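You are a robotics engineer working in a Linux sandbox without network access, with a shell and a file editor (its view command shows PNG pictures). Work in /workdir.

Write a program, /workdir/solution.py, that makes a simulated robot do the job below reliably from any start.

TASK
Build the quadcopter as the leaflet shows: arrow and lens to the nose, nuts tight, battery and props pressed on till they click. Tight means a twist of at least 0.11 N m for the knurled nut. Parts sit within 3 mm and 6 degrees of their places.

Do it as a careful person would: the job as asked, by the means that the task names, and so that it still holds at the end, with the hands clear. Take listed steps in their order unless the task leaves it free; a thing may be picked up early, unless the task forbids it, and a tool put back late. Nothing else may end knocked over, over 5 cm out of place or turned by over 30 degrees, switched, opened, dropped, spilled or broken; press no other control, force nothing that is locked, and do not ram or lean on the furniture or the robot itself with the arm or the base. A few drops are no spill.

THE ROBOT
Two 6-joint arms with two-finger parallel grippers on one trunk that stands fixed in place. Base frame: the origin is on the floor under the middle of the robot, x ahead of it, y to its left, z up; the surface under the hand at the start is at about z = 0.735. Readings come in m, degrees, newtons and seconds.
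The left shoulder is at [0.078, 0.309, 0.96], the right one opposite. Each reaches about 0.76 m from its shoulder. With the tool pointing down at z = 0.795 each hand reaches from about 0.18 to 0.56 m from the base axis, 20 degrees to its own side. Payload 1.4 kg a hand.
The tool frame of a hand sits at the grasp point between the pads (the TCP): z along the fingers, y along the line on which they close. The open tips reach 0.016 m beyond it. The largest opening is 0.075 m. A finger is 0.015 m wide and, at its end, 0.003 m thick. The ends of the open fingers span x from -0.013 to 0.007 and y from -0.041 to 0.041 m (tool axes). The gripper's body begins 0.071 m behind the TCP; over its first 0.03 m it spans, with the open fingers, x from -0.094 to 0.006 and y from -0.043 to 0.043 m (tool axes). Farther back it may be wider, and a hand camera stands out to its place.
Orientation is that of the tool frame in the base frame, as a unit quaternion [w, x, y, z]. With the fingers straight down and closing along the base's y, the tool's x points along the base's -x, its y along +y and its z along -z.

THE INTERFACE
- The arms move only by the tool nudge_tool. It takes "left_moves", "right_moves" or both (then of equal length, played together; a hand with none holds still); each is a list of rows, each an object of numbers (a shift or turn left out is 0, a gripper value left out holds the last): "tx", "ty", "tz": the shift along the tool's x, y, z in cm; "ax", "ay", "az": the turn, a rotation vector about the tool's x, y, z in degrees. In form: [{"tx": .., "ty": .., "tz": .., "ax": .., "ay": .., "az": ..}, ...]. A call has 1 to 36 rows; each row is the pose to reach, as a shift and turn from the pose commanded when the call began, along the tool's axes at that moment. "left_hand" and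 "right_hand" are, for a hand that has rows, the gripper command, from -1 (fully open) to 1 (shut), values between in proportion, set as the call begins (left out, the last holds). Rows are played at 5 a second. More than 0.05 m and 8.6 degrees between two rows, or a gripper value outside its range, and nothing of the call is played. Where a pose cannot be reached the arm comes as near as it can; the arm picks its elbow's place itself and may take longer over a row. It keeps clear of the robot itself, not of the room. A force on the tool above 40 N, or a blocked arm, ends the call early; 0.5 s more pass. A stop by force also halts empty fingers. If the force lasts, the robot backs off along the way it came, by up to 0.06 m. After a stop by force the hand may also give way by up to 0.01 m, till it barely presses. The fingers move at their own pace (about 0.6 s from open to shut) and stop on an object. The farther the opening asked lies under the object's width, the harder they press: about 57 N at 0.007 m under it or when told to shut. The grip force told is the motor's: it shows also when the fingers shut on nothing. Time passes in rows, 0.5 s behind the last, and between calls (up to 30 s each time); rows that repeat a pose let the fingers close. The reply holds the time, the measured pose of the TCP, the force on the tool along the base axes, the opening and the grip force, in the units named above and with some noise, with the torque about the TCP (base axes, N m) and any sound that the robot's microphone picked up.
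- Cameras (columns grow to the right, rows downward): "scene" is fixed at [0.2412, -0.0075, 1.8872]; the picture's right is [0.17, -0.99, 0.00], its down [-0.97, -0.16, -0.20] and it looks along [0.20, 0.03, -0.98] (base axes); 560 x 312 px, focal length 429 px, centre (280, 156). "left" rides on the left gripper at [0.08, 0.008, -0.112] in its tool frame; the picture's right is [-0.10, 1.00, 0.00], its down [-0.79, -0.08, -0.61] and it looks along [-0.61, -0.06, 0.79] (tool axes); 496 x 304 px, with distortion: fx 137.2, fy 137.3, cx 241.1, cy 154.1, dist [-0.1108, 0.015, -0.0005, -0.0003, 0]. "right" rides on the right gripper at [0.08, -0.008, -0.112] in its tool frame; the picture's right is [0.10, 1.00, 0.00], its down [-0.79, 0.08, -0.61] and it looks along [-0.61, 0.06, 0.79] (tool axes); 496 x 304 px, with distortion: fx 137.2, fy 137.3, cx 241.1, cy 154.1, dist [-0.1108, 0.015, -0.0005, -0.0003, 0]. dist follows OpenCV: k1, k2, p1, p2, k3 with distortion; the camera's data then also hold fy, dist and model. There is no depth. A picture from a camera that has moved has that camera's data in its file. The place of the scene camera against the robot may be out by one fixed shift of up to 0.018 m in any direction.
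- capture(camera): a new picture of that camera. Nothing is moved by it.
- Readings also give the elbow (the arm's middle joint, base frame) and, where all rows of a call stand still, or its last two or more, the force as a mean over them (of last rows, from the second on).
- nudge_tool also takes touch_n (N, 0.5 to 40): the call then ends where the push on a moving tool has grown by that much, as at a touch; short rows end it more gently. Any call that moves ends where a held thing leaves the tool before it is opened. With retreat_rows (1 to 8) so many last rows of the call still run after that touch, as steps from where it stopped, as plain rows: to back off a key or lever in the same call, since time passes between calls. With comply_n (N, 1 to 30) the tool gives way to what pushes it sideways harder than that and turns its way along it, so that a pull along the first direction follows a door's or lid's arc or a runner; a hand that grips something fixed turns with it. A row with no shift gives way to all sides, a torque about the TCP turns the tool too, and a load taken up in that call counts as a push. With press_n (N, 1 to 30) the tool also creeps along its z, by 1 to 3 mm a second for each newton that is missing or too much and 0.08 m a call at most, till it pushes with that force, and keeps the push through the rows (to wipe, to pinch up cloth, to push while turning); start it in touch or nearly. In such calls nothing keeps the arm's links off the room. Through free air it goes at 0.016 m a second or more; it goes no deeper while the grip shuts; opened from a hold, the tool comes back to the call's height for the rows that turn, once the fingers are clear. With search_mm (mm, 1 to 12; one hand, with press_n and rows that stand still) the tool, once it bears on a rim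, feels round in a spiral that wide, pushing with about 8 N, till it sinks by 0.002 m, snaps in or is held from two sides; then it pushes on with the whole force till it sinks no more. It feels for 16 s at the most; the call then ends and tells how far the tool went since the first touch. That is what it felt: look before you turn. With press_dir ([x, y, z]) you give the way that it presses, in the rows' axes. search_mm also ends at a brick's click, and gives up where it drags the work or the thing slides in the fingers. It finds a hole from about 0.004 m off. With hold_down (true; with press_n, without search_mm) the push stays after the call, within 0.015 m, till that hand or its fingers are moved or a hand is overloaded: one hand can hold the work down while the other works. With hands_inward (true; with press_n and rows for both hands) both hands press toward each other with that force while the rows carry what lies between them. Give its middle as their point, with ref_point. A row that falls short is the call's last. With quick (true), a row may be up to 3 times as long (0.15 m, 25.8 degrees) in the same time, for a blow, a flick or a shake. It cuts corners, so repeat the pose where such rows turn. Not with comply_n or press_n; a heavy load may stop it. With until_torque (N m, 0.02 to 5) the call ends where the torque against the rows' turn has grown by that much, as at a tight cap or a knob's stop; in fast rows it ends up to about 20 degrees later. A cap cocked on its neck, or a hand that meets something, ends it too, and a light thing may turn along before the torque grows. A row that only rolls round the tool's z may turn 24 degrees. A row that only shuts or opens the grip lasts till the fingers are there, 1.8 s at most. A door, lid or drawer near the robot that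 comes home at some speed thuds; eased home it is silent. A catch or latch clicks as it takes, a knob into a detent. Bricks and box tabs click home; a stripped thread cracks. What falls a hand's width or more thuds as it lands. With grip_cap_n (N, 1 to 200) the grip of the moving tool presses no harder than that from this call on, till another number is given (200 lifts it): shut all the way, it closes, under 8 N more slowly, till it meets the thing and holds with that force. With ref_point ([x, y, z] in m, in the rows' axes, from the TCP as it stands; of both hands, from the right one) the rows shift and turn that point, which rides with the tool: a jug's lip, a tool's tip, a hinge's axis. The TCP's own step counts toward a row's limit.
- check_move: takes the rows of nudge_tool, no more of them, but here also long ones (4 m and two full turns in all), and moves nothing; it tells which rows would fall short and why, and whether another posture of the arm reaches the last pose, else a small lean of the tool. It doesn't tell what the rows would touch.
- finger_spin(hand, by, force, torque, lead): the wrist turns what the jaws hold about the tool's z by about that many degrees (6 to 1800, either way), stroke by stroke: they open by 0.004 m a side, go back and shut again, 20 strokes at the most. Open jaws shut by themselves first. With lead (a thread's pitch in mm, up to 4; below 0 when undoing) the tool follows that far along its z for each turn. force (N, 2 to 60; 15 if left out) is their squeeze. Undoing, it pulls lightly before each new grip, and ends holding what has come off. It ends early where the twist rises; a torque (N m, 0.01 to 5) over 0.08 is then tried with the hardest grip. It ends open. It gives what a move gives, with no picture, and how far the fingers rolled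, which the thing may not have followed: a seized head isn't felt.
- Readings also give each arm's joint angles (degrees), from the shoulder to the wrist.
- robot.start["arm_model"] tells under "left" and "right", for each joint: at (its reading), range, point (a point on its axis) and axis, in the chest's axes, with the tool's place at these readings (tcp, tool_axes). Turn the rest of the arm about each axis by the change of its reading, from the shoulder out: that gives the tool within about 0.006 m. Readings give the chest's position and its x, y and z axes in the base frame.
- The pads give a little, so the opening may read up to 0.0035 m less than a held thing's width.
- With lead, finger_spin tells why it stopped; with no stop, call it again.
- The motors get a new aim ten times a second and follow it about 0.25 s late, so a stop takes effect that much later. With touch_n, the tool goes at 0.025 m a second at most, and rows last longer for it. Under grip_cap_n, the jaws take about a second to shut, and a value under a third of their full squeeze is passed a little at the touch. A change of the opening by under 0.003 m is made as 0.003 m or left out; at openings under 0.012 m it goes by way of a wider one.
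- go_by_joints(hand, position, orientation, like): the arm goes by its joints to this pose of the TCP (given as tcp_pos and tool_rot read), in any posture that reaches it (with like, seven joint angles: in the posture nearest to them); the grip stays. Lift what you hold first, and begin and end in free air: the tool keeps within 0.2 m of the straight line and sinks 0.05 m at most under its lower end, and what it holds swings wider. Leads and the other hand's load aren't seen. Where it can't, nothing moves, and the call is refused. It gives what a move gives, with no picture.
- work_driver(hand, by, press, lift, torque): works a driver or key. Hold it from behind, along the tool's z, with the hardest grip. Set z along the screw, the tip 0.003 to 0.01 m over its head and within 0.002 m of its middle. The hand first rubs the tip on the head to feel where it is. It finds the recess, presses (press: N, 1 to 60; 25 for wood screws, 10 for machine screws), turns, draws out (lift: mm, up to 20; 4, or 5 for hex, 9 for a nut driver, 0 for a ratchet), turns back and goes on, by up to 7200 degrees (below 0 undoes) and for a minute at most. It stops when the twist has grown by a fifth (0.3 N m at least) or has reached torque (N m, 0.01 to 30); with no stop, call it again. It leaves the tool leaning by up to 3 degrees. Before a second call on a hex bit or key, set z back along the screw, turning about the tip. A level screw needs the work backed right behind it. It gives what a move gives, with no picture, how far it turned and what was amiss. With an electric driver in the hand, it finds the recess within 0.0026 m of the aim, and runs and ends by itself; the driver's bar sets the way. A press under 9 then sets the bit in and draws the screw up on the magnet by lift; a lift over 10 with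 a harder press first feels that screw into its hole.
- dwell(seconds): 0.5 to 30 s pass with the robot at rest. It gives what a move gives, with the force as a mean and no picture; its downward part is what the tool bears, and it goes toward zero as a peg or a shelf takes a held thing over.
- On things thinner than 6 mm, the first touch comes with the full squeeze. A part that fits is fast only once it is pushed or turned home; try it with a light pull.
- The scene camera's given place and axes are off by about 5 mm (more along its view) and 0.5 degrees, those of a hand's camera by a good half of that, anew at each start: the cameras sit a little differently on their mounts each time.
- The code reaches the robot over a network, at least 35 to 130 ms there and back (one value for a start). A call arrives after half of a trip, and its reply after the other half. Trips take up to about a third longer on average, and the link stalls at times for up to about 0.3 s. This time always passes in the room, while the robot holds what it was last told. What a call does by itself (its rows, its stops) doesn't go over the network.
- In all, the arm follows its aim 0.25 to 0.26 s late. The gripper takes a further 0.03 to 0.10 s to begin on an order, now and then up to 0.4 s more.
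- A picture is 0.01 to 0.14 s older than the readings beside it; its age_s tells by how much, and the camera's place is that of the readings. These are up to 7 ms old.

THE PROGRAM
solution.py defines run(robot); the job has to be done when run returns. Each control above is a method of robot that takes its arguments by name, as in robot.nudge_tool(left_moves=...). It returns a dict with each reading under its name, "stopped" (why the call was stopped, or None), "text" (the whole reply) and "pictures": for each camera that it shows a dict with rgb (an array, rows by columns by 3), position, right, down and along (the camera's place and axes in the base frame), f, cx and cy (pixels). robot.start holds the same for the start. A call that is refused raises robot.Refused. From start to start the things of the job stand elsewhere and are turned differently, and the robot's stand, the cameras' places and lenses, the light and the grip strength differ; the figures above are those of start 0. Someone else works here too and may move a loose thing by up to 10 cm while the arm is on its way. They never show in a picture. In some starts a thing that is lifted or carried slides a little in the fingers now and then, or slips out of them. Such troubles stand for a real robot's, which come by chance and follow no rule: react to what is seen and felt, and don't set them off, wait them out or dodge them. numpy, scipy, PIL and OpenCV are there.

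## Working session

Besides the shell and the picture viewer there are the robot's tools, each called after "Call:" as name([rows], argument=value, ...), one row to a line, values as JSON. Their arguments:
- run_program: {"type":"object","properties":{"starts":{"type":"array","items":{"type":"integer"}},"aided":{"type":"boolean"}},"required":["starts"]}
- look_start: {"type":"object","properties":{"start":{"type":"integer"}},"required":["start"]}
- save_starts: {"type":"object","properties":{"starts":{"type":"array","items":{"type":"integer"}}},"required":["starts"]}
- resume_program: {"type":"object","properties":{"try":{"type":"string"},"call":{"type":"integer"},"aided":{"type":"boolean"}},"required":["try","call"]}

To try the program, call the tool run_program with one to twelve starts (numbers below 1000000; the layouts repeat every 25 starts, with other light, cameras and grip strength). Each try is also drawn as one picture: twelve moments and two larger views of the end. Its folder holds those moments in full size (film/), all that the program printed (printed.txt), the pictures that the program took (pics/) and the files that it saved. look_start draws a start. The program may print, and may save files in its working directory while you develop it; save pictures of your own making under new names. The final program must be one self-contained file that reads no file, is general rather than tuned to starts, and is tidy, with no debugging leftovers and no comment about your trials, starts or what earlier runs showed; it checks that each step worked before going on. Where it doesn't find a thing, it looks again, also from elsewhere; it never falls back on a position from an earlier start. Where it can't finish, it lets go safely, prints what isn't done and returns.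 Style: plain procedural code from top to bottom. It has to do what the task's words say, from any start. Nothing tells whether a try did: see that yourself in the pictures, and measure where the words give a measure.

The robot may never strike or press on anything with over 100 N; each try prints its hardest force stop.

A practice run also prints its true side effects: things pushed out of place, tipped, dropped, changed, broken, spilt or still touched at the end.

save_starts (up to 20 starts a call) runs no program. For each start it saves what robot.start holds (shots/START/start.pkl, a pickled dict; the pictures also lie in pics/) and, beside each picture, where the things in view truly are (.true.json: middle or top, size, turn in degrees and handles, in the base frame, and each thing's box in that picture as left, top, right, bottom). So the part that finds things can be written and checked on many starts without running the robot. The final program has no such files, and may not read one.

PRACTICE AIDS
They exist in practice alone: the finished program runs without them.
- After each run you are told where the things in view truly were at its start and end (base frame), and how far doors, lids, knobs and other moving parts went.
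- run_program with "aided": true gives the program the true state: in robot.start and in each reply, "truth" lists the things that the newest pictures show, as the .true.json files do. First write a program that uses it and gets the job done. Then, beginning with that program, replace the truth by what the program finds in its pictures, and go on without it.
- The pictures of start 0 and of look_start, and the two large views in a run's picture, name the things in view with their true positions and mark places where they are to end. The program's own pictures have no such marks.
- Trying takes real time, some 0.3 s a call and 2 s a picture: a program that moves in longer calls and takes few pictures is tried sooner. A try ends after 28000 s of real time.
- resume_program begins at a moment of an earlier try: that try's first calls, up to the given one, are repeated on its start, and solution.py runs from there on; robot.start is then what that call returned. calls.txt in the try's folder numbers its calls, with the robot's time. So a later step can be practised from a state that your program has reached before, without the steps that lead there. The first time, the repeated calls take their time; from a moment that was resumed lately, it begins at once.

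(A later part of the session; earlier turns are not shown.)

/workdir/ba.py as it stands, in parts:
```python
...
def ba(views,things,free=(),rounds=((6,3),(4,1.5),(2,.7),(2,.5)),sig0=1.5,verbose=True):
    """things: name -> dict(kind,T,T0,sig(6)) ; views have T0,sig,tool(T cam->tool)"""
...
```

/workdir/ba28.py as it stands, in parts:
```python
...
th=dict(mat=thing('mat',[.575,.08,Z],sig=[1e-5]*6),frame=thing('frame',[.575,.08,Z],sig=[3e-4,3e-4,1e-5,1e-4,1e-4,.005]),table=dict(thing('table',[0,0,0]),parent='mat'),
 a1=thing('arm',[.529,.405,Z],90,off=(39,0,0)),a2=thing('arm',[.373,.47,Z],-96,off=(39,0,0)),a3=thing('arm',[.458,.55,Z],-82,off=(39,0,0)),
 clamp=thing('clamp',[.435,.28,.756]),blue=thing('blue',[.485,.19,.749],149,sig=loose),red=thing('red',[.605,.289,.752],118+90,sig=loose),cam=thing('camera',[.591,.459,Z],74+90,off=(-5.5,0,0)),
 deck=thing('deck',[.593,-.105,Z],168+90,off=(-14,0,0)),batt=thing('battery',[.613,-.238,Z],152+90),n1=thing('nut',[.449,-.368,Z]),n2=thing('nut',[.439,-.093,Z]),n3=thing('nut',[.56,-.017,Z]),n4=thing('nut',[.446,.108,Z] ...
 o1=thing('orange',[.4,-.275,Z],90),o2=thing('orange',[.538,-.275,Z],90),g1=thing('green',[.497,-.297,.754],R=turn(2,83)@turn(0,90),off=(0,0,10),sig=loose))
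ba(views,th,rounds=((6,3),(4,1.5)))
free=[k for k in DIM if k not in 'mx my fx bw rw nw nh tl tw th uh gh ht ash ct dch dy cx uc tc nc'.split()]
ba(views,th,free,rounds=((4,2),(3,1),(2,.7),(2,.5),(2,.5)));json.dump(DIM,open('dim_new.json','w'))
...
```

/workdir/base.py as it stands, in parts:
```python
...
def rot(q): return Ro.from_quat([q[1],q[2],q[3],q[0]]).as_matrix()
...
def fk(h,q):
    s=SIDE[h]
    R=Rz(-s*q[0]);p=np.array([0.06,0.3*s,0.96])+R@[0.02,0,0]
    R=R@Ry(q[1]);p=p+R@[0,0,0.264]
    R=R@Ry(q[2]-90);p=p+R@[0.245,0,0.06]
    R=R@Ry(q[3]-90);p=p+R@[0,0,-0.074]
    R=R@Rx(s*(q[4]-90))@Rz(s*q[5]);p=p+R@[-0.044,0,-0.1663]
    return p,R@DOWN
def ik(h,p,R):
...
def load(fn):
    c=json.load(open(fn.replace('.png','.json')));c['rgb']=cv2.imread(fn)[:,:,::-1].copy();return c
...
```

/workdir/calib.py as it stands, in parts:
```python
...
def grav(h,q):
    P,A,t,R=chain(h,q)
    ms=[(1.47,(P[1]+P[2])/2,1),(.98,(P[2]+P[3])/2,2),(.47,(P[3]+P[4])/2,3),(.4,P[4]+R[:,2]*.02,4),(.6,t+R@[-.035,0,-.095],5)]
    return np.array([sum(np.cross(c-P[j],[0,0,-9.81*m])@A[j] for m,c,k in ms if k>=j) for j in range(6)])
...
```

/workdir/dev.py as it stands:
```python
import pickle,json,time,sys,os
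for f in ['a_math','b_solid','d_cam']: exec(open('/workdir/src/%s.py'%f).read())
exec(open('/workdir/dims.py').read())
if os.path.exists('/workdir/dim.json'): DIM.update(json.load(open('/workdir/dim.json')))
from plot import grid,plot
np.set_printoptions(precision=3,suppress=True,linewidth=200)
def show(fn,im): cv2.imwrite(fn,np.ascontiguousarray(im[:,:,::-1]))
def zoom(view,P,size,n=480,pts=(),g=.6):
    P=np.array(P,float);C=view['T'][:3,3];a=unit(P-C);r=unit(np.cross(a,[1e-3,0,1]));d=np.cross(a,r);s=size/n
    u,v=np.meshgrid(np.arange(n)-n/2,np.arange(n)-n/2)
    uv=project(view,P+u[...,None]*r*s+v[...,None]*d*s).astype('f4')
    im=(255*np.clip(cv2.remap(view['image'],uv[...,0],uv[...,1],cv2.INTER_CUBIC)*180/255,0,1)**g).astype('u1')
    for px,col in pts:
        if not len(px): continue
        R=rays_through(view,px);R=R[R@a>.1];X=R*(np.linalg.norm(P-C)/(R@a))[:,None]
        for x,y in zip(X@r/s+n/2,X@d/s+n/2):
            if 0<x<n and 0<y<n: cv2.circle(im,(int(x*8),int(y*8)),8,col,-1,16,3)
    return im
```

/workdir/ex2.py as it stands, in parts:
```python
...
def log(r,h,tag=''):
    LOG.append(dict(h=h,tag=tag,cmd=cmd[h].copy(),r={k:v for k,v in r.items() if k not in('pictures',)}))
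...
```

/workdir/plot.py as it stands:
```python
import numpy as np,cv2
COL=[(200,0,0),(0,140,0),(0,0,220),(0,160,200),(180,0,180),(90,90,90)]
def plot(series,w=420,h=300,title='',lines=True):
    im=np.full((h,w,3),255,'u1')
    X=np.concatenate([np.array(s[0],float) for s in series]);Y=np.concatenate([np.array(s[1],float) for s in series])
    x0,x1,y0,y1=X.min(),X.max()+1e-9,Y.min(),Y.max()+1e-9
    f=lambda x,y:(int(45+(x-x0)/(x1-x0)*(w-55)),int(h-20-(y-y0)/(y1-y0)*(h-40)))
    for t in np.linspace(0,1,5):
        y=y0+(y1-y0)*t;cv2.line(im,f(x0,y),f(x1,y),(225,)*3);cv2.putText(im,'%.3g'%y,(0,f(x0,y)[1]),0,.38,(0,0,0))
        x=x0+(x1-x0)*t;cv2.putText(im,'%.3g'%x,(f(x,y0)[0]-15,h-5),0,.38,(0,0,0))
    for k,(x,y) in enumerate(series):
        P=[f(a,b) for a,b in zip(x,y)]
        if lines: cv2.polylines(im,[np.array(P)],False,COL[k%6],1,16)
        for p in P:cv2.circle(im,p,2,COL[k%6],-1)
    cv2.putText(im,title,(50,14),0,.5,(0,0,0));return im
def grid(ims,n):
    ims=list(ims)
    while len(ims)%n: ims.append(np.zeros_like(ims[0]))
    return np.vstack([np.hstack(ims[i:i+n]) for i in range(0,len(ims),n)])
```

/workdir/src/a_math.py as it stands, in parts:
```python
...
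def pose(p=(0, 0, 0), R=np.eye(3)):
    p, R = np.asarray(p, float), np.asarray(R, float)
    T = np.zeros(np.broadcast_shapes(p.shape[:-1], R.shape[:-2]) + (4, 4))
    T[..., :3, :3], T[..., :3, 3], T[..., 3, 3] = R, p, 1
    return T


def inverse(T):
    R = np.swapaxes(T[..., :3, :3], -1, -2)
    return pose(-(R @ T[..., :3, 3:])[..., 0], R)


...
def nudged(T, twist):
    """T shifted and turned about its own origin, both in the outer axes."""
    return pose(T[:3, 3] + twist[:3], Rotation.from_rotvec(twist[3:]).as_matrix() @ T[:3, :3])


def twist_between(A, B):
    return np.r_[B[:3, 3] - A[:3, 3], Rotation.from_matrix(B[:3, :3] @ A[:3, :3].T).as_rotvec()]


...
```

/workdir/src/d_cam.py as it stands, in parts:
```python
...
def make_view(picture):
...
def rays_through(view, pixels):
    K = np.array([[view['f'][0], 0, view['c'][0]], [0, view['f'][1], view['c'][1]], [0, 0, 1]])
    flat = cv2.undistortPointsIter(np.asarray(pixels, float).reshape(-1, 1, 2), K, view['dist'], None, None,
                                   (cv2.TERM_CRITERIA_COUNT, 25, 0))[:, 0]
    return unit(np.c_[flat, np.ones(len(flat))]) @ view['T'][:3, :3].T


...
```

View /workdir/v/a.png

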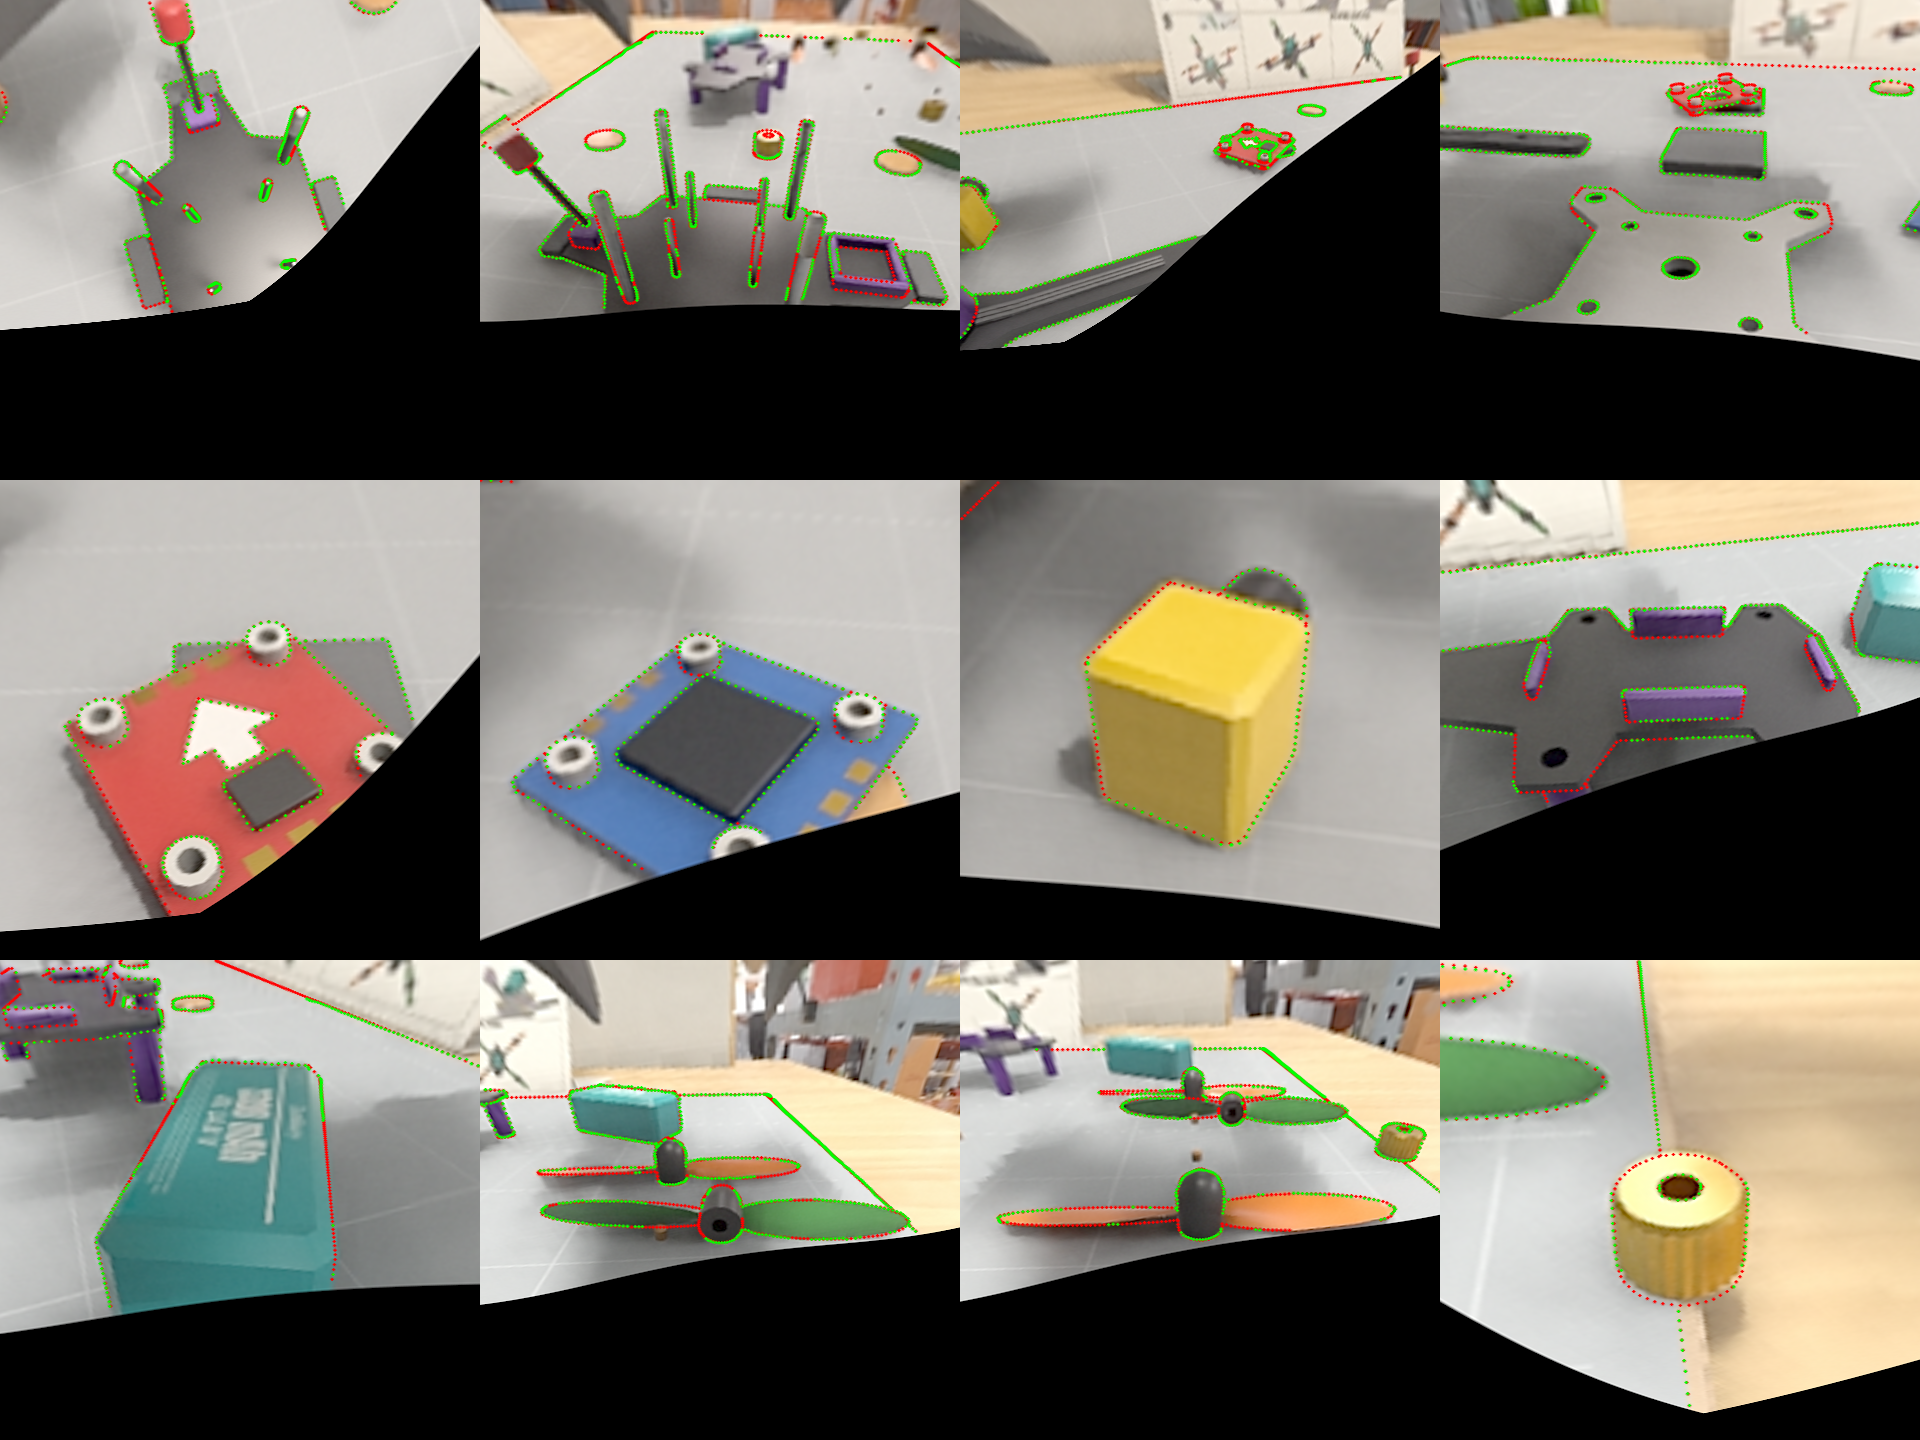

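```bash
cd /workdir; cp dim_new.json dim.json; python3 - <<'E'
import json
d=json.load(open('dim.json'));d.update(cri=10.7,cro=13,asr=2.5,r2x=67,f3x=77,tabr0=67.5,tabf0=77.5,my=447,nl=21);json.dump(d,open('dim.json','w'))
s=open('ba28.py').read()
s=s.replace("'mx my fx bw","'cri asr nl r2x f3x tabr0 tabf0 fx bw").replace("off=(-14,0,0)","off=(-13,0,0)")
s=s.replace("ba(views,th,rounds=((6,3),(4,1.5)))","""for n in 'a1 a2 a3 clamp cam deck batt n1 n2 n3 n4 o1 o2'.split(): th[n]['sig']=(2e-4,2e-4,1e-4,1e-3,1e-3,.01)
ba(views,th,['mx','my'],rounds=((6,3),(4,1.5)))""")
s=s[:s.index('L=[')]
open('ba28.py','w').write(s)
E
python3 ba28.py
```

```text
round 6 28769 13114.0 0.604
round 4 28489 12239.0 0.382
mx=194.0(0.1) my=448.3(0.1)
round 4 28530 12944.0 0.432
round 3 28508 11406.0 0.298
round 2 28572 10337.0 0.245
round 2 28582 9135.0 0.205
round 2 28594 9133.0 0.205
pt=2.9(0.1) pw=36.8(0.1) r1x=43.7(0.2) r1y=18.0(0.1) r2y=11.7(0.1) f1x=43.6(0.2) f1y=20.2(0.2) f2x=70.4(0.6) f2y=16.8(0.2) f3y=10.7(0.4) tabh=4.6(0.1) tab0=37.7(0.1) tab1=47.4(0.1) tabl=14.9(0.1) tabe=11.8(0.1) tabr1=76.5(0.1) tabf1=86.4(0.1) st=29.1(0.0) str=2.3(0.0) sth=49.5(0.1) po=15.3(0.0) por=1.4(0.0) poh=30.5(0.1) crx=58.8(0.1) cro=12.7(0.1) crh=9.3(0.1) anx=58.4(0.1) anl=5.4(0.2) anw=6.7(0.1) anh=10.4(0.1) ana=28.0(0.3) anm=31.7(0.2) anc=48.2(0.2) ancr=5.6(0.1) ck=94.8(0.1) ckr=12.4(0.1) ckh=2.7(0.1) mx=193.1(0.1) my=447.6(0.2) fo1x=-24.9(0.1) fo2x=60.1(0.1) foy=200.1(0.1) fow=19.8(0.0) foh=5.5(0.1) aw=8.0(0.0) at=4.7(0.1) a0=28.6(0.3) a00=25.0(0.6) aw0=4.8(0.6) a1=71.6(0.4) a2=86.7(0.5) aw2=13.9(0.1) am=93.5(0.2) amr=13.7(0.1) amz0=9.6(0.1) amz=23.3(0.1) cw=23.1(0.1) ce=6.7(0.1) chr=2.5(0.1) cir=1.8(0.0) ccr=3.8(0.1) bz0=2.6(0.1) bz1=4.4(0.1) gr=3.5(0.0) bc=10.7(0.1) bch=7.2(0.1) rcx0=5.5(0.1) rcx1=14.3(0.1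) rcw=5.4(0.1) rch=6.0(0.1) ar0=-12.4(0.2) ar1=-2.0(0.1) ar2=2.9(0.1) arw=8.3(0.2) ars=3.1(0.1) nlr=5.8(0.1) nlz=14.9(0.1) dz0=25.9(0.1) dz1=28.9(0.1) dlr=4.9(0.0) dw=22.0(0.1) d1=15.9(0.1) d2=23.2(0.1) d3=36.0(0.1) d4=40.0(0.2) dy4=19.0(0.1) d5=70.0(0.1) dy5=12.9(0.1) d6=44.0(0.1) dy6=16.2(0.4) dcl=13.9(0.1) dc0=17.4(0.1) dc1=18.5(0.1) ds0=37.4(0.1) ds1=39.0(0.1) dsw=9.6(0.1) dsh=33.8(0.1) ur=8.2(0.0) hr=7.2(0.0) hh=12.2(0.4) blz=4.9(0.1) blx=31.9(0.2) bll=31.3(0.2) blw=6.8(0.0) blp=17.7(0.5)
mat [ 0. -0.  0.  0.  0. -0.]; frame [ 0.1  0.1  0.  -0.   0.  -0.1]; table [0. 0. 0. 0. 0. 0.]; a1 [-0.1  0.   0.   0.  -0.   0. ]; a2 [-0. -0.  0.  0. -0.  0.]; a3 [-0.   0.   0.   0.   0.   0.2]; clamp [-0.4  0.2 -0.1 -0.  -0.  -0.1]; blue [-0.2  0.  -0.3 -3.9 -0.9  0.1]; red [ 0.   0.  -0.3 -5.9 -3.  -0.1]; cam [ 0.1  0.7 -0.1 -0.   0.  -0.1]; deck [-0.2 -0.2 -0.3 -0.  -0.  -0.2]; batt [ 0.1 -0.3  0.   0.  -0.  -0. ]; n1 [ 0.  -0.3  0.   0.   0.   0. ]; n2 [-0.2 -0.   0.  -0.  -0.  -0. ]; n3 [0.1 0.1 0.  0.  0.  0. ]; n4 [-0.1  0.  -0.   0.  -0.   0. ]; o1 [-0.3 -0.1 -0.  -0.  -0.  -0.1]; o2 [-0.  -0.2 -0.   0.   0.  -0.5]; g1 [ 0.3  0.1  0.4 -0.  -1.5  0.8]; 
```

```bash
cd /workdir; python3 - <<'E'
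import json
d=json.load(open('dim_new.json'));d.update(pt=3,pw=37,r1x=44,r1y=18,f1x=44,f1y=20,f2x=70,f2y=17,f3y=11,st=29,po=15.25,por=1.5,str=2.4,sth=49.5,crx=59,ck=95,ckr=12.5,ckh=3,fo1x=-25,fo2x=60,foy=200,fow=20,at=5,am=93.35,a0=28.6,a00=25,aw0=5,aw2=14,amr=13.8,cw=23,dz0=26,dz1=29,dlr=5,d1=16,d2=23,d3=36,d4=40,d5=70,dy5=13,d6=44,dy6=16,mx=193.3,my=448,tab0=37.6,tabl=15,tabe=12,tabf1=86.7,tabr1=76.7,dc0=16.8,dc1=19,ds0=37,ds1=39.3)
json.dump(d,open('dim.json','w'))
E
cat > t.py <<'E'
from ba import *
import base,calib
from scipy.optimize import least_squares
S=pickle.load(open('survey28.pkl','rb'))
views,th=pickle.load(open('ba28.pkl','rb'))
v2=[]
for e in S[:26]:
    v=make_view(e['model']);h=e['h'];v['T0']=v['T'].copy()
    v['tool']=inverse(make_view(e['pic'])['T'])@pose(e['r'][h+'_tcp_pos'],base.rot(e['r'][h+'_tool_rot']));v2.append(v)
views=v2+views
for v in views: v['sig']=[5e-3]*3+[.03]*3;v['far']=.45
sd=ba(views,th,rounds=((8,3),(6,2),(4,1.5),(2,.7),(2,.5)))
out=[]
for i,(e,v) in enumerate(zip(S,views)):
    h=e['h'];c=make_view(e['pic']);out.append(dict(h=h,tag=e['tag'],cmd=e['cmd'],r=e['r'],read=c['T'],true=v['T'],sd=sd[6*i:6*i+6],age=e['pic']['age_s']))
    if i%4==0: print(i,h,(sd[6*i:6*i+6]*([1e3]*3+[57.3]*3)).round(2))
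pickle.dump(out,open('poses28.pkl','wb'))
E
python3 t.py
cat > t2.py <<'E'
from dev import *
import base,calib
from scipy.optimize import least_squares
O=pickle.load(open('poses28.pkl','rb'))
for h in base.SIDE:
    E=[e for e in O if e['h']==h]
    for e in E:
        Tt=pose(e['r'][h+'_tcp_pos'],base.rot(e['r'][h+'_tool_rot']));e['M']=inverse(Tt)@e['read']
    M=pose(np.mean([e['M'][:3,3] for e in E],0),Rotation.from_matrix([e['M'][:3,:3] for e in E]).mean().as_matrix())
    print(h,M[:3,3],np.std([twist_between(M,e['M']) for e in E],0)*([1e3]*3+[57.3]*3))
    for e in E:
        T=e['read']@inverse(M);e['q']=base.ik(h,T[:3,3],T[:3,:3])[0];e['g']=calib.grav(h,e['q']);e['dir']=np.clip((e['cmd']-e['q'])/np.array([.35,1.4,.9,.8,.65,.6]),-1,1)
    print('q-reading',np.mean([e['q']-np.array(e['r'][h+'_joint angles'])[calib.JI] for e in E],0),np.std([e['q']-np.array(e['r'][h+'_joint angles'])[calib.JI] for e in E],0))
    def res(x):
        return np.array([twist_between(pose(*base.fk(h,e['q']+x[:6]+x[12:18]*e['g']+x[18:24]*np.tanh(e['g']/.03)+x[24:30]*e['dir']+x[30:36]*(e['q']-E[0]['q'])/57))@nudged(M,x[6:12]*([1e-3]*3+[1/57.3]*3)),e['true']) for e in E])
    W=1/np.hypot([e['sd'] for e in E],[3e-4]*3+[1e-3]*3)
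    for name,sig in [('off',[3]*12+[0]*24),('sag',[3]*12+[0,1,1,1,1,1]+[0]*18),('sag+bl',[3]*12+[0,1,1,1,1,1]+[0,0,0,.5,.5,.5]+[0]*12),('sag+dir',[3]*12+[0,1,1,1,1,1]+[0]*6+[.5]*6+[0]*6),('all',[3]*12+[0,1,1,1,1,1]+[0,0,0,.5,.5,.5]+[.5]*6+[0]*6),('gain',[3]*12+[0,1,1,1,1,1]+[0,0,0,.5,.5,.5]+[.5]*6+[1]*6)]:
        sig=np.array(sig,float);r=least_squares(lambda y:np.r_[(res(y*sig)*W).ravel(),y],np.zeros(36),loss='soft_l1');x=r.x*sig
        print(name,round(r.cost),np.median(abs(res(x)),0)*1.48*([1e3]*3+[57.3]*3));print('   ',x.round(2))
E
python3 t2.py
```

```text
round 8 66375 31821.0 0.606
round 6 66230 30795.0 0.457
round 4 66378 29545.0 0.387
round 2 66449 24146.0 0.261
round 2 66654 21089.0 0.218
0 right [0.24 0.29 0.38 0.04 0.09 0.03]
4 right [0.26 0.36 0.45 0.04 0.09 0.04]
8 right [0.21 0.24 0.32 0.03 0.08 0.03]
12 right [0.22 0.29 0.36 0.04 0.08 0.03]
16 left [0.15 0.13 0.15 0.02 0.05 0.02]
20 left [0.14 0.14 0.15 0.02 0.06 0.02]
24 left [0.14 0.13 0.14 0.02 0.06 0.02]
28 left [0.08 0.1  0.13 0.02 0.05 0.03]
32 left [0.1  0.1  0.16 0.02 0.06 0.03]
36 left [0.17 0.26 0.17 0.07 0.07 0.04]
40 left [0.12 0.15 0.2  0.06 0.07 0.06]
44 right [0.17 0.2  0.23 0.08 0.06 0.04]
48 right [0.15 0.13 0.15 0.04 0.04 0.04]
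52 right [0.15 0.33 0.14 0.04 0.06 0.13]
56 right [0.28 0.2  0.3  0.09 0.09 0.06]
left [ 0.0799  0.0085 -0.1113] [0.5161 0.405  0.3796 0.0596 0.0752 0.0449]
q-reading [-0.0321  0.0399 -0.0836  0.0798 -0.0263 -0.0585] [0.0577 0.1116 0.1782 0.1503 0.0535 0.0814]
off 390 [1.009  1.4506 0.7413 0.2264 0.1825 0.1377]
    [-0.97 -0.35  0.72  0.06 -1.46  6.51 -4.15 -0.89  2.59  0.26 -0.27 -1.38  0.    0.    0.    0.    0.    0.    0.    0.    0.    0.    0.    0.    0.    0.    0.    0.    0.    0.    0.    0.    0.
  0.    0.    0.  ]
sag 364 [0.8798 1.6084 0.6667 0.197  0.1864 0.1299]
    [-1.   -0.98  0.44 -0.19 -1.42  6.56 -3.79 -0.91  3.38  0.32 -0.28 -1.32 -0.    0.05  0.05  0.57  0.25 -1.34  0.    0.    0.    0.    0.    0.    0.    0.    0.    0.    0.    0.    0.    0.    0.
  0.    0.    0.  ]
sag+bl 364 [0.909  1.6262 0.6515 0.2008 0.1881 0.135 ]
    [-1.   -0.95  0.37  0.09 -1.43  6.55 -3.79 -0.91  3.37  0.32 -0.3  -1.32 -0.    0.05  0.06  0.58  0.4  -0.37 -0.    0.    0.   -0.26 -0.02 -0.09  0.    0.    0.    0.    0.    0.    0.    0.    0.
  0.    0.    0.  ]
sag+dir 303 [0.4939 0.6035 0.4895 0.2121 0.2056 0.0671]
    [-1.   -1.28  0.71 -0.14 -1.46  6.38 -3.4  -0.83  3.55  0.28 -0.25 -1.48 -0.    0.08 -0.01  0.5   0.02 -1.65  0.    0.   -0.    0.    0.    0.   -0.17 -0.05  0.01 -0.09 -0.13 -0.02  0.    0.    0.
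  0.    0.    0.  ]
all 302 [0.5105 0.5739 0.4288 0.1601 0.206  0.0887]
    [-1.   -1.28  0.66  0.26 -1.46  6.37 -3.36 -0.83  3.57  0.26 -0.24 -1.48  0.    0.07 -0.    0.52  0.25 -0.5   0.   -0.   -0.   -0.39 -0.07 -0.07 -0.17 -0.05  0.01 -0.09 -0.12 -0.03  0.    0.    0.
  0.    0.    0.  ]
gain 282 [0.6145 0.7185 0.3256 0.1771 0.1248 0.1187]
    [-1.01 -0.2   0.29  0.44 -1.43  6.43 -3.39 -0.87  2.9   0.3  -0.23 -1.39 -0.   -0.02  0.07  0.6  -2.74 -0.5   0.   -0.    0.   -0.76 -0.11 -0.48 -0.16 -0.07 -0.03 -0.05 -0.11 -0.   -0.18  0.33 -0.18
 -0.08 -1.19 -0.26]
right [ 0.0807 -0.0086 -0.1122] [0.6147 0.45   0.4064 0.0735 0.0764 0.08  ]
q-reading [-0.0192 -0.099   0.1795 -0.1282  0.008  -0.0286] [0.0591 0.1398 0.2575 0.1883 0.0351 0.0928]
off 293 [0.7717 2.3527 0.8979 0.1473 0.1016 0.1468]
    [ 1.02 -0.28  0.35 -0.78  2.22  0.75  3.58  0.57 -5.4   0.45 -0.37 -0.87  0.    0.    0.    0.    0.    0.    0.    0.    0.    0.    0.    0.    0.    0.    0.    0.    0.    0.    0.    0.    0.
  0.    0.    0.  ]
sag 259 [0.7127 2.7097 0.5327 0.1331 0.0935 0.1455]
    [ 1.09 -1.34  1.29 -0.69  2.26  0.56  2.9   0.39 -4.3   0.44 -0.31 -0.62 -0.    0.08 -0.14 -0.16  0.58  0.07  0.    0.    0.    0.    0.    0.    0.    0.    0.    0.    0.    0.    0.    0.    0.
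  0.    0.    0.  ]
sag+bl 258 [0.9085 2.6605 0.5346 0.1315 0.0982 0.1488]
    [ 1.1  -1.38  1.38 -1.14  2.27  0.53  2.81  0.37 -4.16  0.44 -0.33 -0.59  0.    0.09 -0.15 -0.18  0.84  0.01 -0.   -0.   -0.    0.49 -0.05  0.03  0.    0.    0.    0.    0.    0.    0.    0.    0.
  0.    0.    0.  ]
sag+dir 231 [0.5999 2.6181 0.3942 0.0869 0.1049 0.1932]
    [ 1.03 -1.22  0.95 -0.76  2.28  0.65  3.56  0.5  -4.91  0.37 -0.2  -0.82  0.    0.08 -0.09 -0.23  0.09 -0.23  0.    0.   -0.   -0.   -0.   -0.   -0.19 -0.04  0.02 -0.12 -0.1  -0.07  0.    0.    0.
  0.    0.    0.  ]
all 230 [0.6299 2.5666 0.4031 0.0824 0.1    0.1867]
    [ 1.02 -1.23  0.97 -1.21  2.28  0.65  3.51  0.51 -4.88  0.37 -0.19 -0.84  0.    0.08 -0.09 -0.27  0.04 -0.01  0.    0.   -0.    0.46 -0.   -0.09 -0.2  -0.03  0.03 -0.12 -0.1  -0.09  0.    0.    0.
  0.    0.    0.  ]
gain 221 [0.5307 2.3045 0.4469 0.0701 0.1069 0.1886]
    [ 0.99 -0.44  0.14 -0.97  2.31  0.85  2.94  0.71 -4.92  0.34 -0.24 -1.06 -0.   -0.03  0.11  0.52  1.13  0.03 -0.   -0.    0.   -0.13  0.   -0.1  -0.2  -0.05  0.02 -0.11 -0.12 -0.13  0.06  1.15  0.63
  0.62  0.39  0.13]
```

```bash
cd /workdir; cat >> t2.py <<'E'
    sig=np.array([3]*12+[0,1,1,1,1,1]+[0]*18,float);x=least_squares(lambda y:np.r_[(res(y*sig)*W).ravel(),y],np.zeros(36),loss='soft_l1').x*sig
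    for e,r in zip(E,res(x)):
        f=lambda dq:pose(*base.fk(h,e['q']+dq))@M
        J=np.array([twist_between(f(0),f(d*.01))/.01 for d in np.eye(6)]).T
        Wt=np.array([1/4e-4]*3+[1/1.5e-3]*3);dq=np.linalg.solve((J.T*Wt**2)@J+np.eye(6)/.2**2,(J.T*Wt**2)@r)
        print('R',e['tag'],e['q'][0].round(1),(e['cmd']-e['q']).round(1),dq.round(2),((r-J@dq)*([1e3]*3+[57.3]*3)).round(1))
E
python3 t2.py | grep '^R' | awk 'NR%2==1 || NR>44'
```

```text
R hy 5.8 [-0.1 -0.  -0.6 -1.   0.  -0.5] [ 0.01 -0.04  0.07 -0.05  0.02 -0.07] [-0.2  0.  -0.1  0.  -0.  -0. ]
R hy 8.6 [ 0.3 -1.3  0.2  1.   0.7  0.7] [-0.23 -0.01  0.09 -0.04 -0.01 -0.19] [-0.1  0.2 -0.1 -0.  -0.  -0. ]
R hy 7.6 [-0.3  0.7 -0.6 -1.  -0.7 -0.5] [ 0.06 -0.13  0.12 -0.03  0.14 -0.08] [-0.3  0.  -0.   0.  -0.1 -0. ]
R hy 4.6 [-0.5  1.1 -0.8 -1.  -1.1 -0.7] [ 0.09 -0.07  0.02  0.04  0.09 -0.03] [-0.1 -0.1  0.   0.  -0.  -0. ]
R hy 2.2 [-0.   0.6  0.  -0.3 -0.3 -0.2] [ 0.03 -0.07  0.   -0.06  0.05 -0.02] [-0.1 -0.  -0.   0.  -0.   0. ]
R hy 3.3 [ 0.4 -0.9  0.7  0.8  0.7  0.6] [-0.23 -0.02 -0.11 -0.12 -0.08 -0.11] [ 0.1  0.2 -0.  -0.  -0.  -0. ]
R hy 4.8 [ 0.5 -1.9  0.7  0.9  0.8  0.6] [-0.23  0.05  0.04 -0.04 -0.05 -0.13] [-0.   0.2 -0.1 -0.  -0.  -0. ]
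R frame 14.3 [ 0.3  1.5  0.4 -0.6  0.2 -0.5] [-0.18 -0.05 -0.07  0.28 -0.43 -0.05] [ 0.3  0.2  0.2  0.   0.1 -0.1]
R frame 18.2 [ 0.4  1.   0.3 -0.6 -1.  -0.4] [-0.17 -0.12  0.28  0.29  0.55 -0.25] [-0.5  0.3  0.1  0.1 -0.1 -0.1]
R frame 25.2 [-0.2  1.4 -1.  -1.3  0.8  0.2] [ 0.02 -0.08  0.19  0.04 -0.93  0.15] [ 0.   0.5  0.1 -0.   0.  -0.2]
R frame 21.6 [-0.2  1.7 -0.4 -0.5 -0.8 -0.2] [ 0.08 -0.11  0.28  0.16  0.3  -0.16] [-0.6  0.2  0.   0.  -0.1 -0. ]
R clamp -6.1 [-0.2  1.1  0.3 -0.4 -1.  -0.5] [-0.14  0.26 -0.27  0.42  0.17 -0.08] [ 0.6  0.9  0.2 -0.1  0.2 -0.2]
R arm -23.1 [-0.3  1.5  0.7 -0.8 -0.8  0.6] [ 0.2   0.34 -0.66  0.26 -0.34  0.35] [ 1.1  0.5 -0.  -0.1  0.2 -0.1]
R arm -18.3 [-0.3  1.1  0.4 -0.4 -1.  -0.2] [ 0.13  0.2  -0.32  0.08 -0.15  0.24] [ 1.   0.3  0.1 -0.1  0.2  0. ]
R blue 14.9 [-0.2  1.1  0.2 -0.2  0.7 -0.3] [ 0.05 -0.01  0.01 -0.21 -0.26 -0.2 ] [-0.1  0.3 -0.2 -0.  -0.1 -0.1]
R cam -22.5 [-0.3  1.3 -0.8  0.1 -1.  -0.1] [ 0.12  0.33 -0.33 -0.   -0.39  0.3 ] [ 1.3  0.6 -0.  -0.2  0.2 -0. ]
R hy 16.8 [ 0.3 -1.3  0.6  0.6  0.7  0.5] [ 0.2   0.09 -0.12  0.04  0.02  0.38] [ 0.1  0.4  0.  -0.   0.  -0. ]
R hy 18.9 [-0.2 -0.7  0.1 -0.3 -0.1 -0.3] [ 0.5   0.09 -0.26  0.22  0.05  0.54] [ 0.2  0.8  0.3 -0.1  0.1 -0. ]
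R hy 16.0 [-0.4  1.1 -1.1 -0.6 -0.6 -0.5] [ 0.46 -0.02 -0.08  0.13  0.19  0.45] [-0.1  0.6  0.2 -0.1  0.  -0. ]
R hy 12.6 [-0.3  1.2 -1.3 -0.6 -0.7 -0.7] [ 0.36 -0.06  0.07 -0.06  0.19  0.29] [-0.2  0.4 -0.1 -0.  -0.  -0. ]
R hy 12.4 [ 0.3 -0.3  0.4  0.3  0.4  0.3] [ 0.05 -0.02  0.05 -0.09 -0.    0.16] [-0.1  0.1 -0.1  0.  -0.  -0. ]
R hy 13.8 [ 0.5 -1.2  0.5  0.6  0.9  0.5] [ 0.11  0.02  0.   -0.06  0.02  0.24] [-0.1  0.2 -0.1 -0.  -0.  -0. ]
R deck 34.8 [-0.2  1.7  0.2 -1.   0.9 -0.7] [ 0.13  0.15 -0.33  0.47  0.19 -0.44] [ 1.2  1.   0.2 -0.1  0.1 -0.2]
R deck 22.4 [-0.3  1.6  0.2 -0.2 -0.3  0.6] [ 0.03 -0.01  0.1  -0.06  0.03 -0.41] [-0.2 -0.2 -0.1 -0.  -0.1  0. ]
R deck 14.8 [-0.2  2.2 -1.7  0.2 -0.7 -0.5] [ 0.17 -0.01  0.   -0.09  0.08 -0.23] [-0.2 -0.  -0.1 -0.  -0.1  0. ]
R deck 25.1 [ 0.3  1.5  0.5 -0.8  0.4  0.5] [-0.23  0.16 -0.09 -0.08  0.05 -0.44] [ 0.3 -0.1 -0.1 -0.1 -0.   0. ]
R deck 23.4 [-0.3  1.5  0.3 -0.7 -0.5 -0.5] [ 0.11  0.07 -0.18  0.24  0.15 -0.42] [ 0.6  0.2  0.2 -0.1  0.1  0. ]
R deck 25.4 [ 0.   1.9 -0.7 -0.2  1.1  0.5] [-0.01 -0.07  0.15 -0.01 -0.05 -0.28] [-1.  -0.8 -0.2  0.1 -0.2  0.1]
R batt -6.6 [ 0.4  1.7  0.1 -0.4 -0.9  0.5] [-0.38  0.    0.35 -0.62 -0.34 -0.32] [-1.3 -0.1 -0.3  0.1 -0.2 -0.1]
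R batt 0.7 [ 0.2  1.8 -0.4  0.6 -1.  -1.1] [-0.2  -0.02  0.02 -0.19 -0.1  -0.24] [-0.2 -0.1 -0.1  0.  -0.1  0. ]
R batt 5.6 [ 0.4  1.4  0.7 -0.9  0.5  0.4] [-0.33  0.04  0.03 -0.02 -0.26 -0.42] [ 0.  -0.4 -0.  -0.  -0.   0.1]
R prop 1.8 [-0.5  1.3  0.4 -1.   0.2 -0.6] [ 0.06  0.06  0.03 -0.08 -0.13 -0.07] [-0.  -0.1 -0.1  0.  -0.   0. ]
R prop 7.1 [ 0.4  1.   0.8 -1.3  0.5  0.5] [-0.    0.09 -0.16  0.1   0.13 -0.12] [ 0.2  0.1  0.  -0.   0.  -0. ]
R prop 13.7 [ 0.5  1.5 -0.6  0.3  0.9  1.2] [-0.05 -0.21  0.26 -0.21 -0.16  0.17] [-0.5 -0.4 -0.1  0.1 -0.1  0.1]
R nut -28.4 [-0.1  1.4  0.2 -1.1 -0.8 -0.1] [-0.12  0.39 -0.07 -0.78 -0.29  0.12] [-0.2  0.2 -0.9  0.3 -0.3 -0.1]
```

```bash
cd /workdir; cat > t.py <<'E'
from dev import *
import base
MS={h:[] for h in base.SIDE}
for s in range(30):
    r=pickle.load(open(f'shots/{s}/start.pkl','rb'))
    for h in MS:
        q=np.array(r[h+'_joint angles'])[[0,1,3,4,5,6]];p,R=base.fk(h,q)
        MS[h].append(inverse(pose(r[h+'_tcp_pos'],R))@make_view(r['pictures'][h])['T'])
        if s<3: print(h,(p-r[h+'_tcp_pos'])*1e3,[r['pictures'][h][k] for k in('f','cx','cy','dist')])
for h in MS:
    M=pose(np.mean([m[:3,3] for m in MS[h]],0),Rotation.from_matrix([m[:3,:3] for m in MS[h]]).mean().as_matrix());MS[h+'']=(M,MS[h])
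    print(h,M[:3,3]*1e3,Rotation.from_matrix(M[:3,:3]).as_euler('xyz',degrees=True),np.std([twist_between(M,m) for m in MS[h][1]],0)*([1e3]*3+[57.3]*3))
L=[e for e in pickle.load(open('runs/008_start28/log.pkl','rb')) if 'pic' in e]
v=make_view(L[0]['pic']);v['T']=nudged(MS['left'][0],np.zeros(6))@nudged(np.eye(4),np.zeros(6))
op=[74.9,37.9,19]
for n,px in dict(tip=[(225,130),(269,127),(294,127)],outer=[(72,298),(137,300),(173,300)],near=[(137,300),(212,300),(257,300)],far1=[(231,150),(277,150),(299,150)],far2=[(230,305),(279,305),(305,305)]).items():
    d=rays_through(v,(np.array(px)+.5)/2.7-.5+[120,90]);A=sum(np.eye(3)-np.outer(x,x) for x in d)
    b=sum((np.eye(3)-np.outer(x,x))@(v['T'][:3,3]+[0,o/2e3,0]) for x,o in zip(d,op));print(n,np.linalg.solve(A,b)*1e3)
E
python3 t.py
```

```text
left [ 0.1236  0.0588 -0.0604] [137.2, 241.1, 154.1, array([-0.1108,  0.015 , -0.0005, -0.0003,  0.    ])]
right [0.3023 0.3818 0.1332] [137.2, 241.1, 154.1, array([-0.1108,  0.015 , -0.0005, -0.0003,  0.    ])]
left [ 0.1375 -0.2951 -0.0862] [137.2, 241.1, 154.1, array([-0.1108,  0.015 , -0.0005, -0.0003,  0.    ])]
right [ 0.1799 -0.1356  0.0691] [137.2, 241.1, 154.1, array([-0.1108,  0.015 , -0.0005, -0.0003,  0.    ])]
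left [ 0.3637 -0.3168  0.3817] [137.2, 241.1, 154.1, array([-0.1108,  0.015 , -0.0005, -0.0003,  0.    ])]
right [0.0221 0.3901 0.3994] [137.2, 241.1, 154.1, array([-0.1108,  0.015 , -0.0005, -0.0003,  0.    ])]
left [  80.0578    7.8436 -111.4328] [-37.7503   0.0095  95.5964] [0.518  0.5899 0.2    0.0546 0.062  0.0691]
right [  80.005    -7.6799 -111.5713] [-37.7478   0.0089  84.4065] [0.8942 0.9298 0.1663 0.0591 0.0694 0.0677]
tip [ 7.7005 -3.3711 15.5431]
outer [  8.0736 -26.8427 -61.9515]
near [ 12.8616  -4.7536 -65.9033]
far1 [-0.1763 -1.7851 11.3141]
far2 [-36.1613  -2.3289 -35.8987]
```

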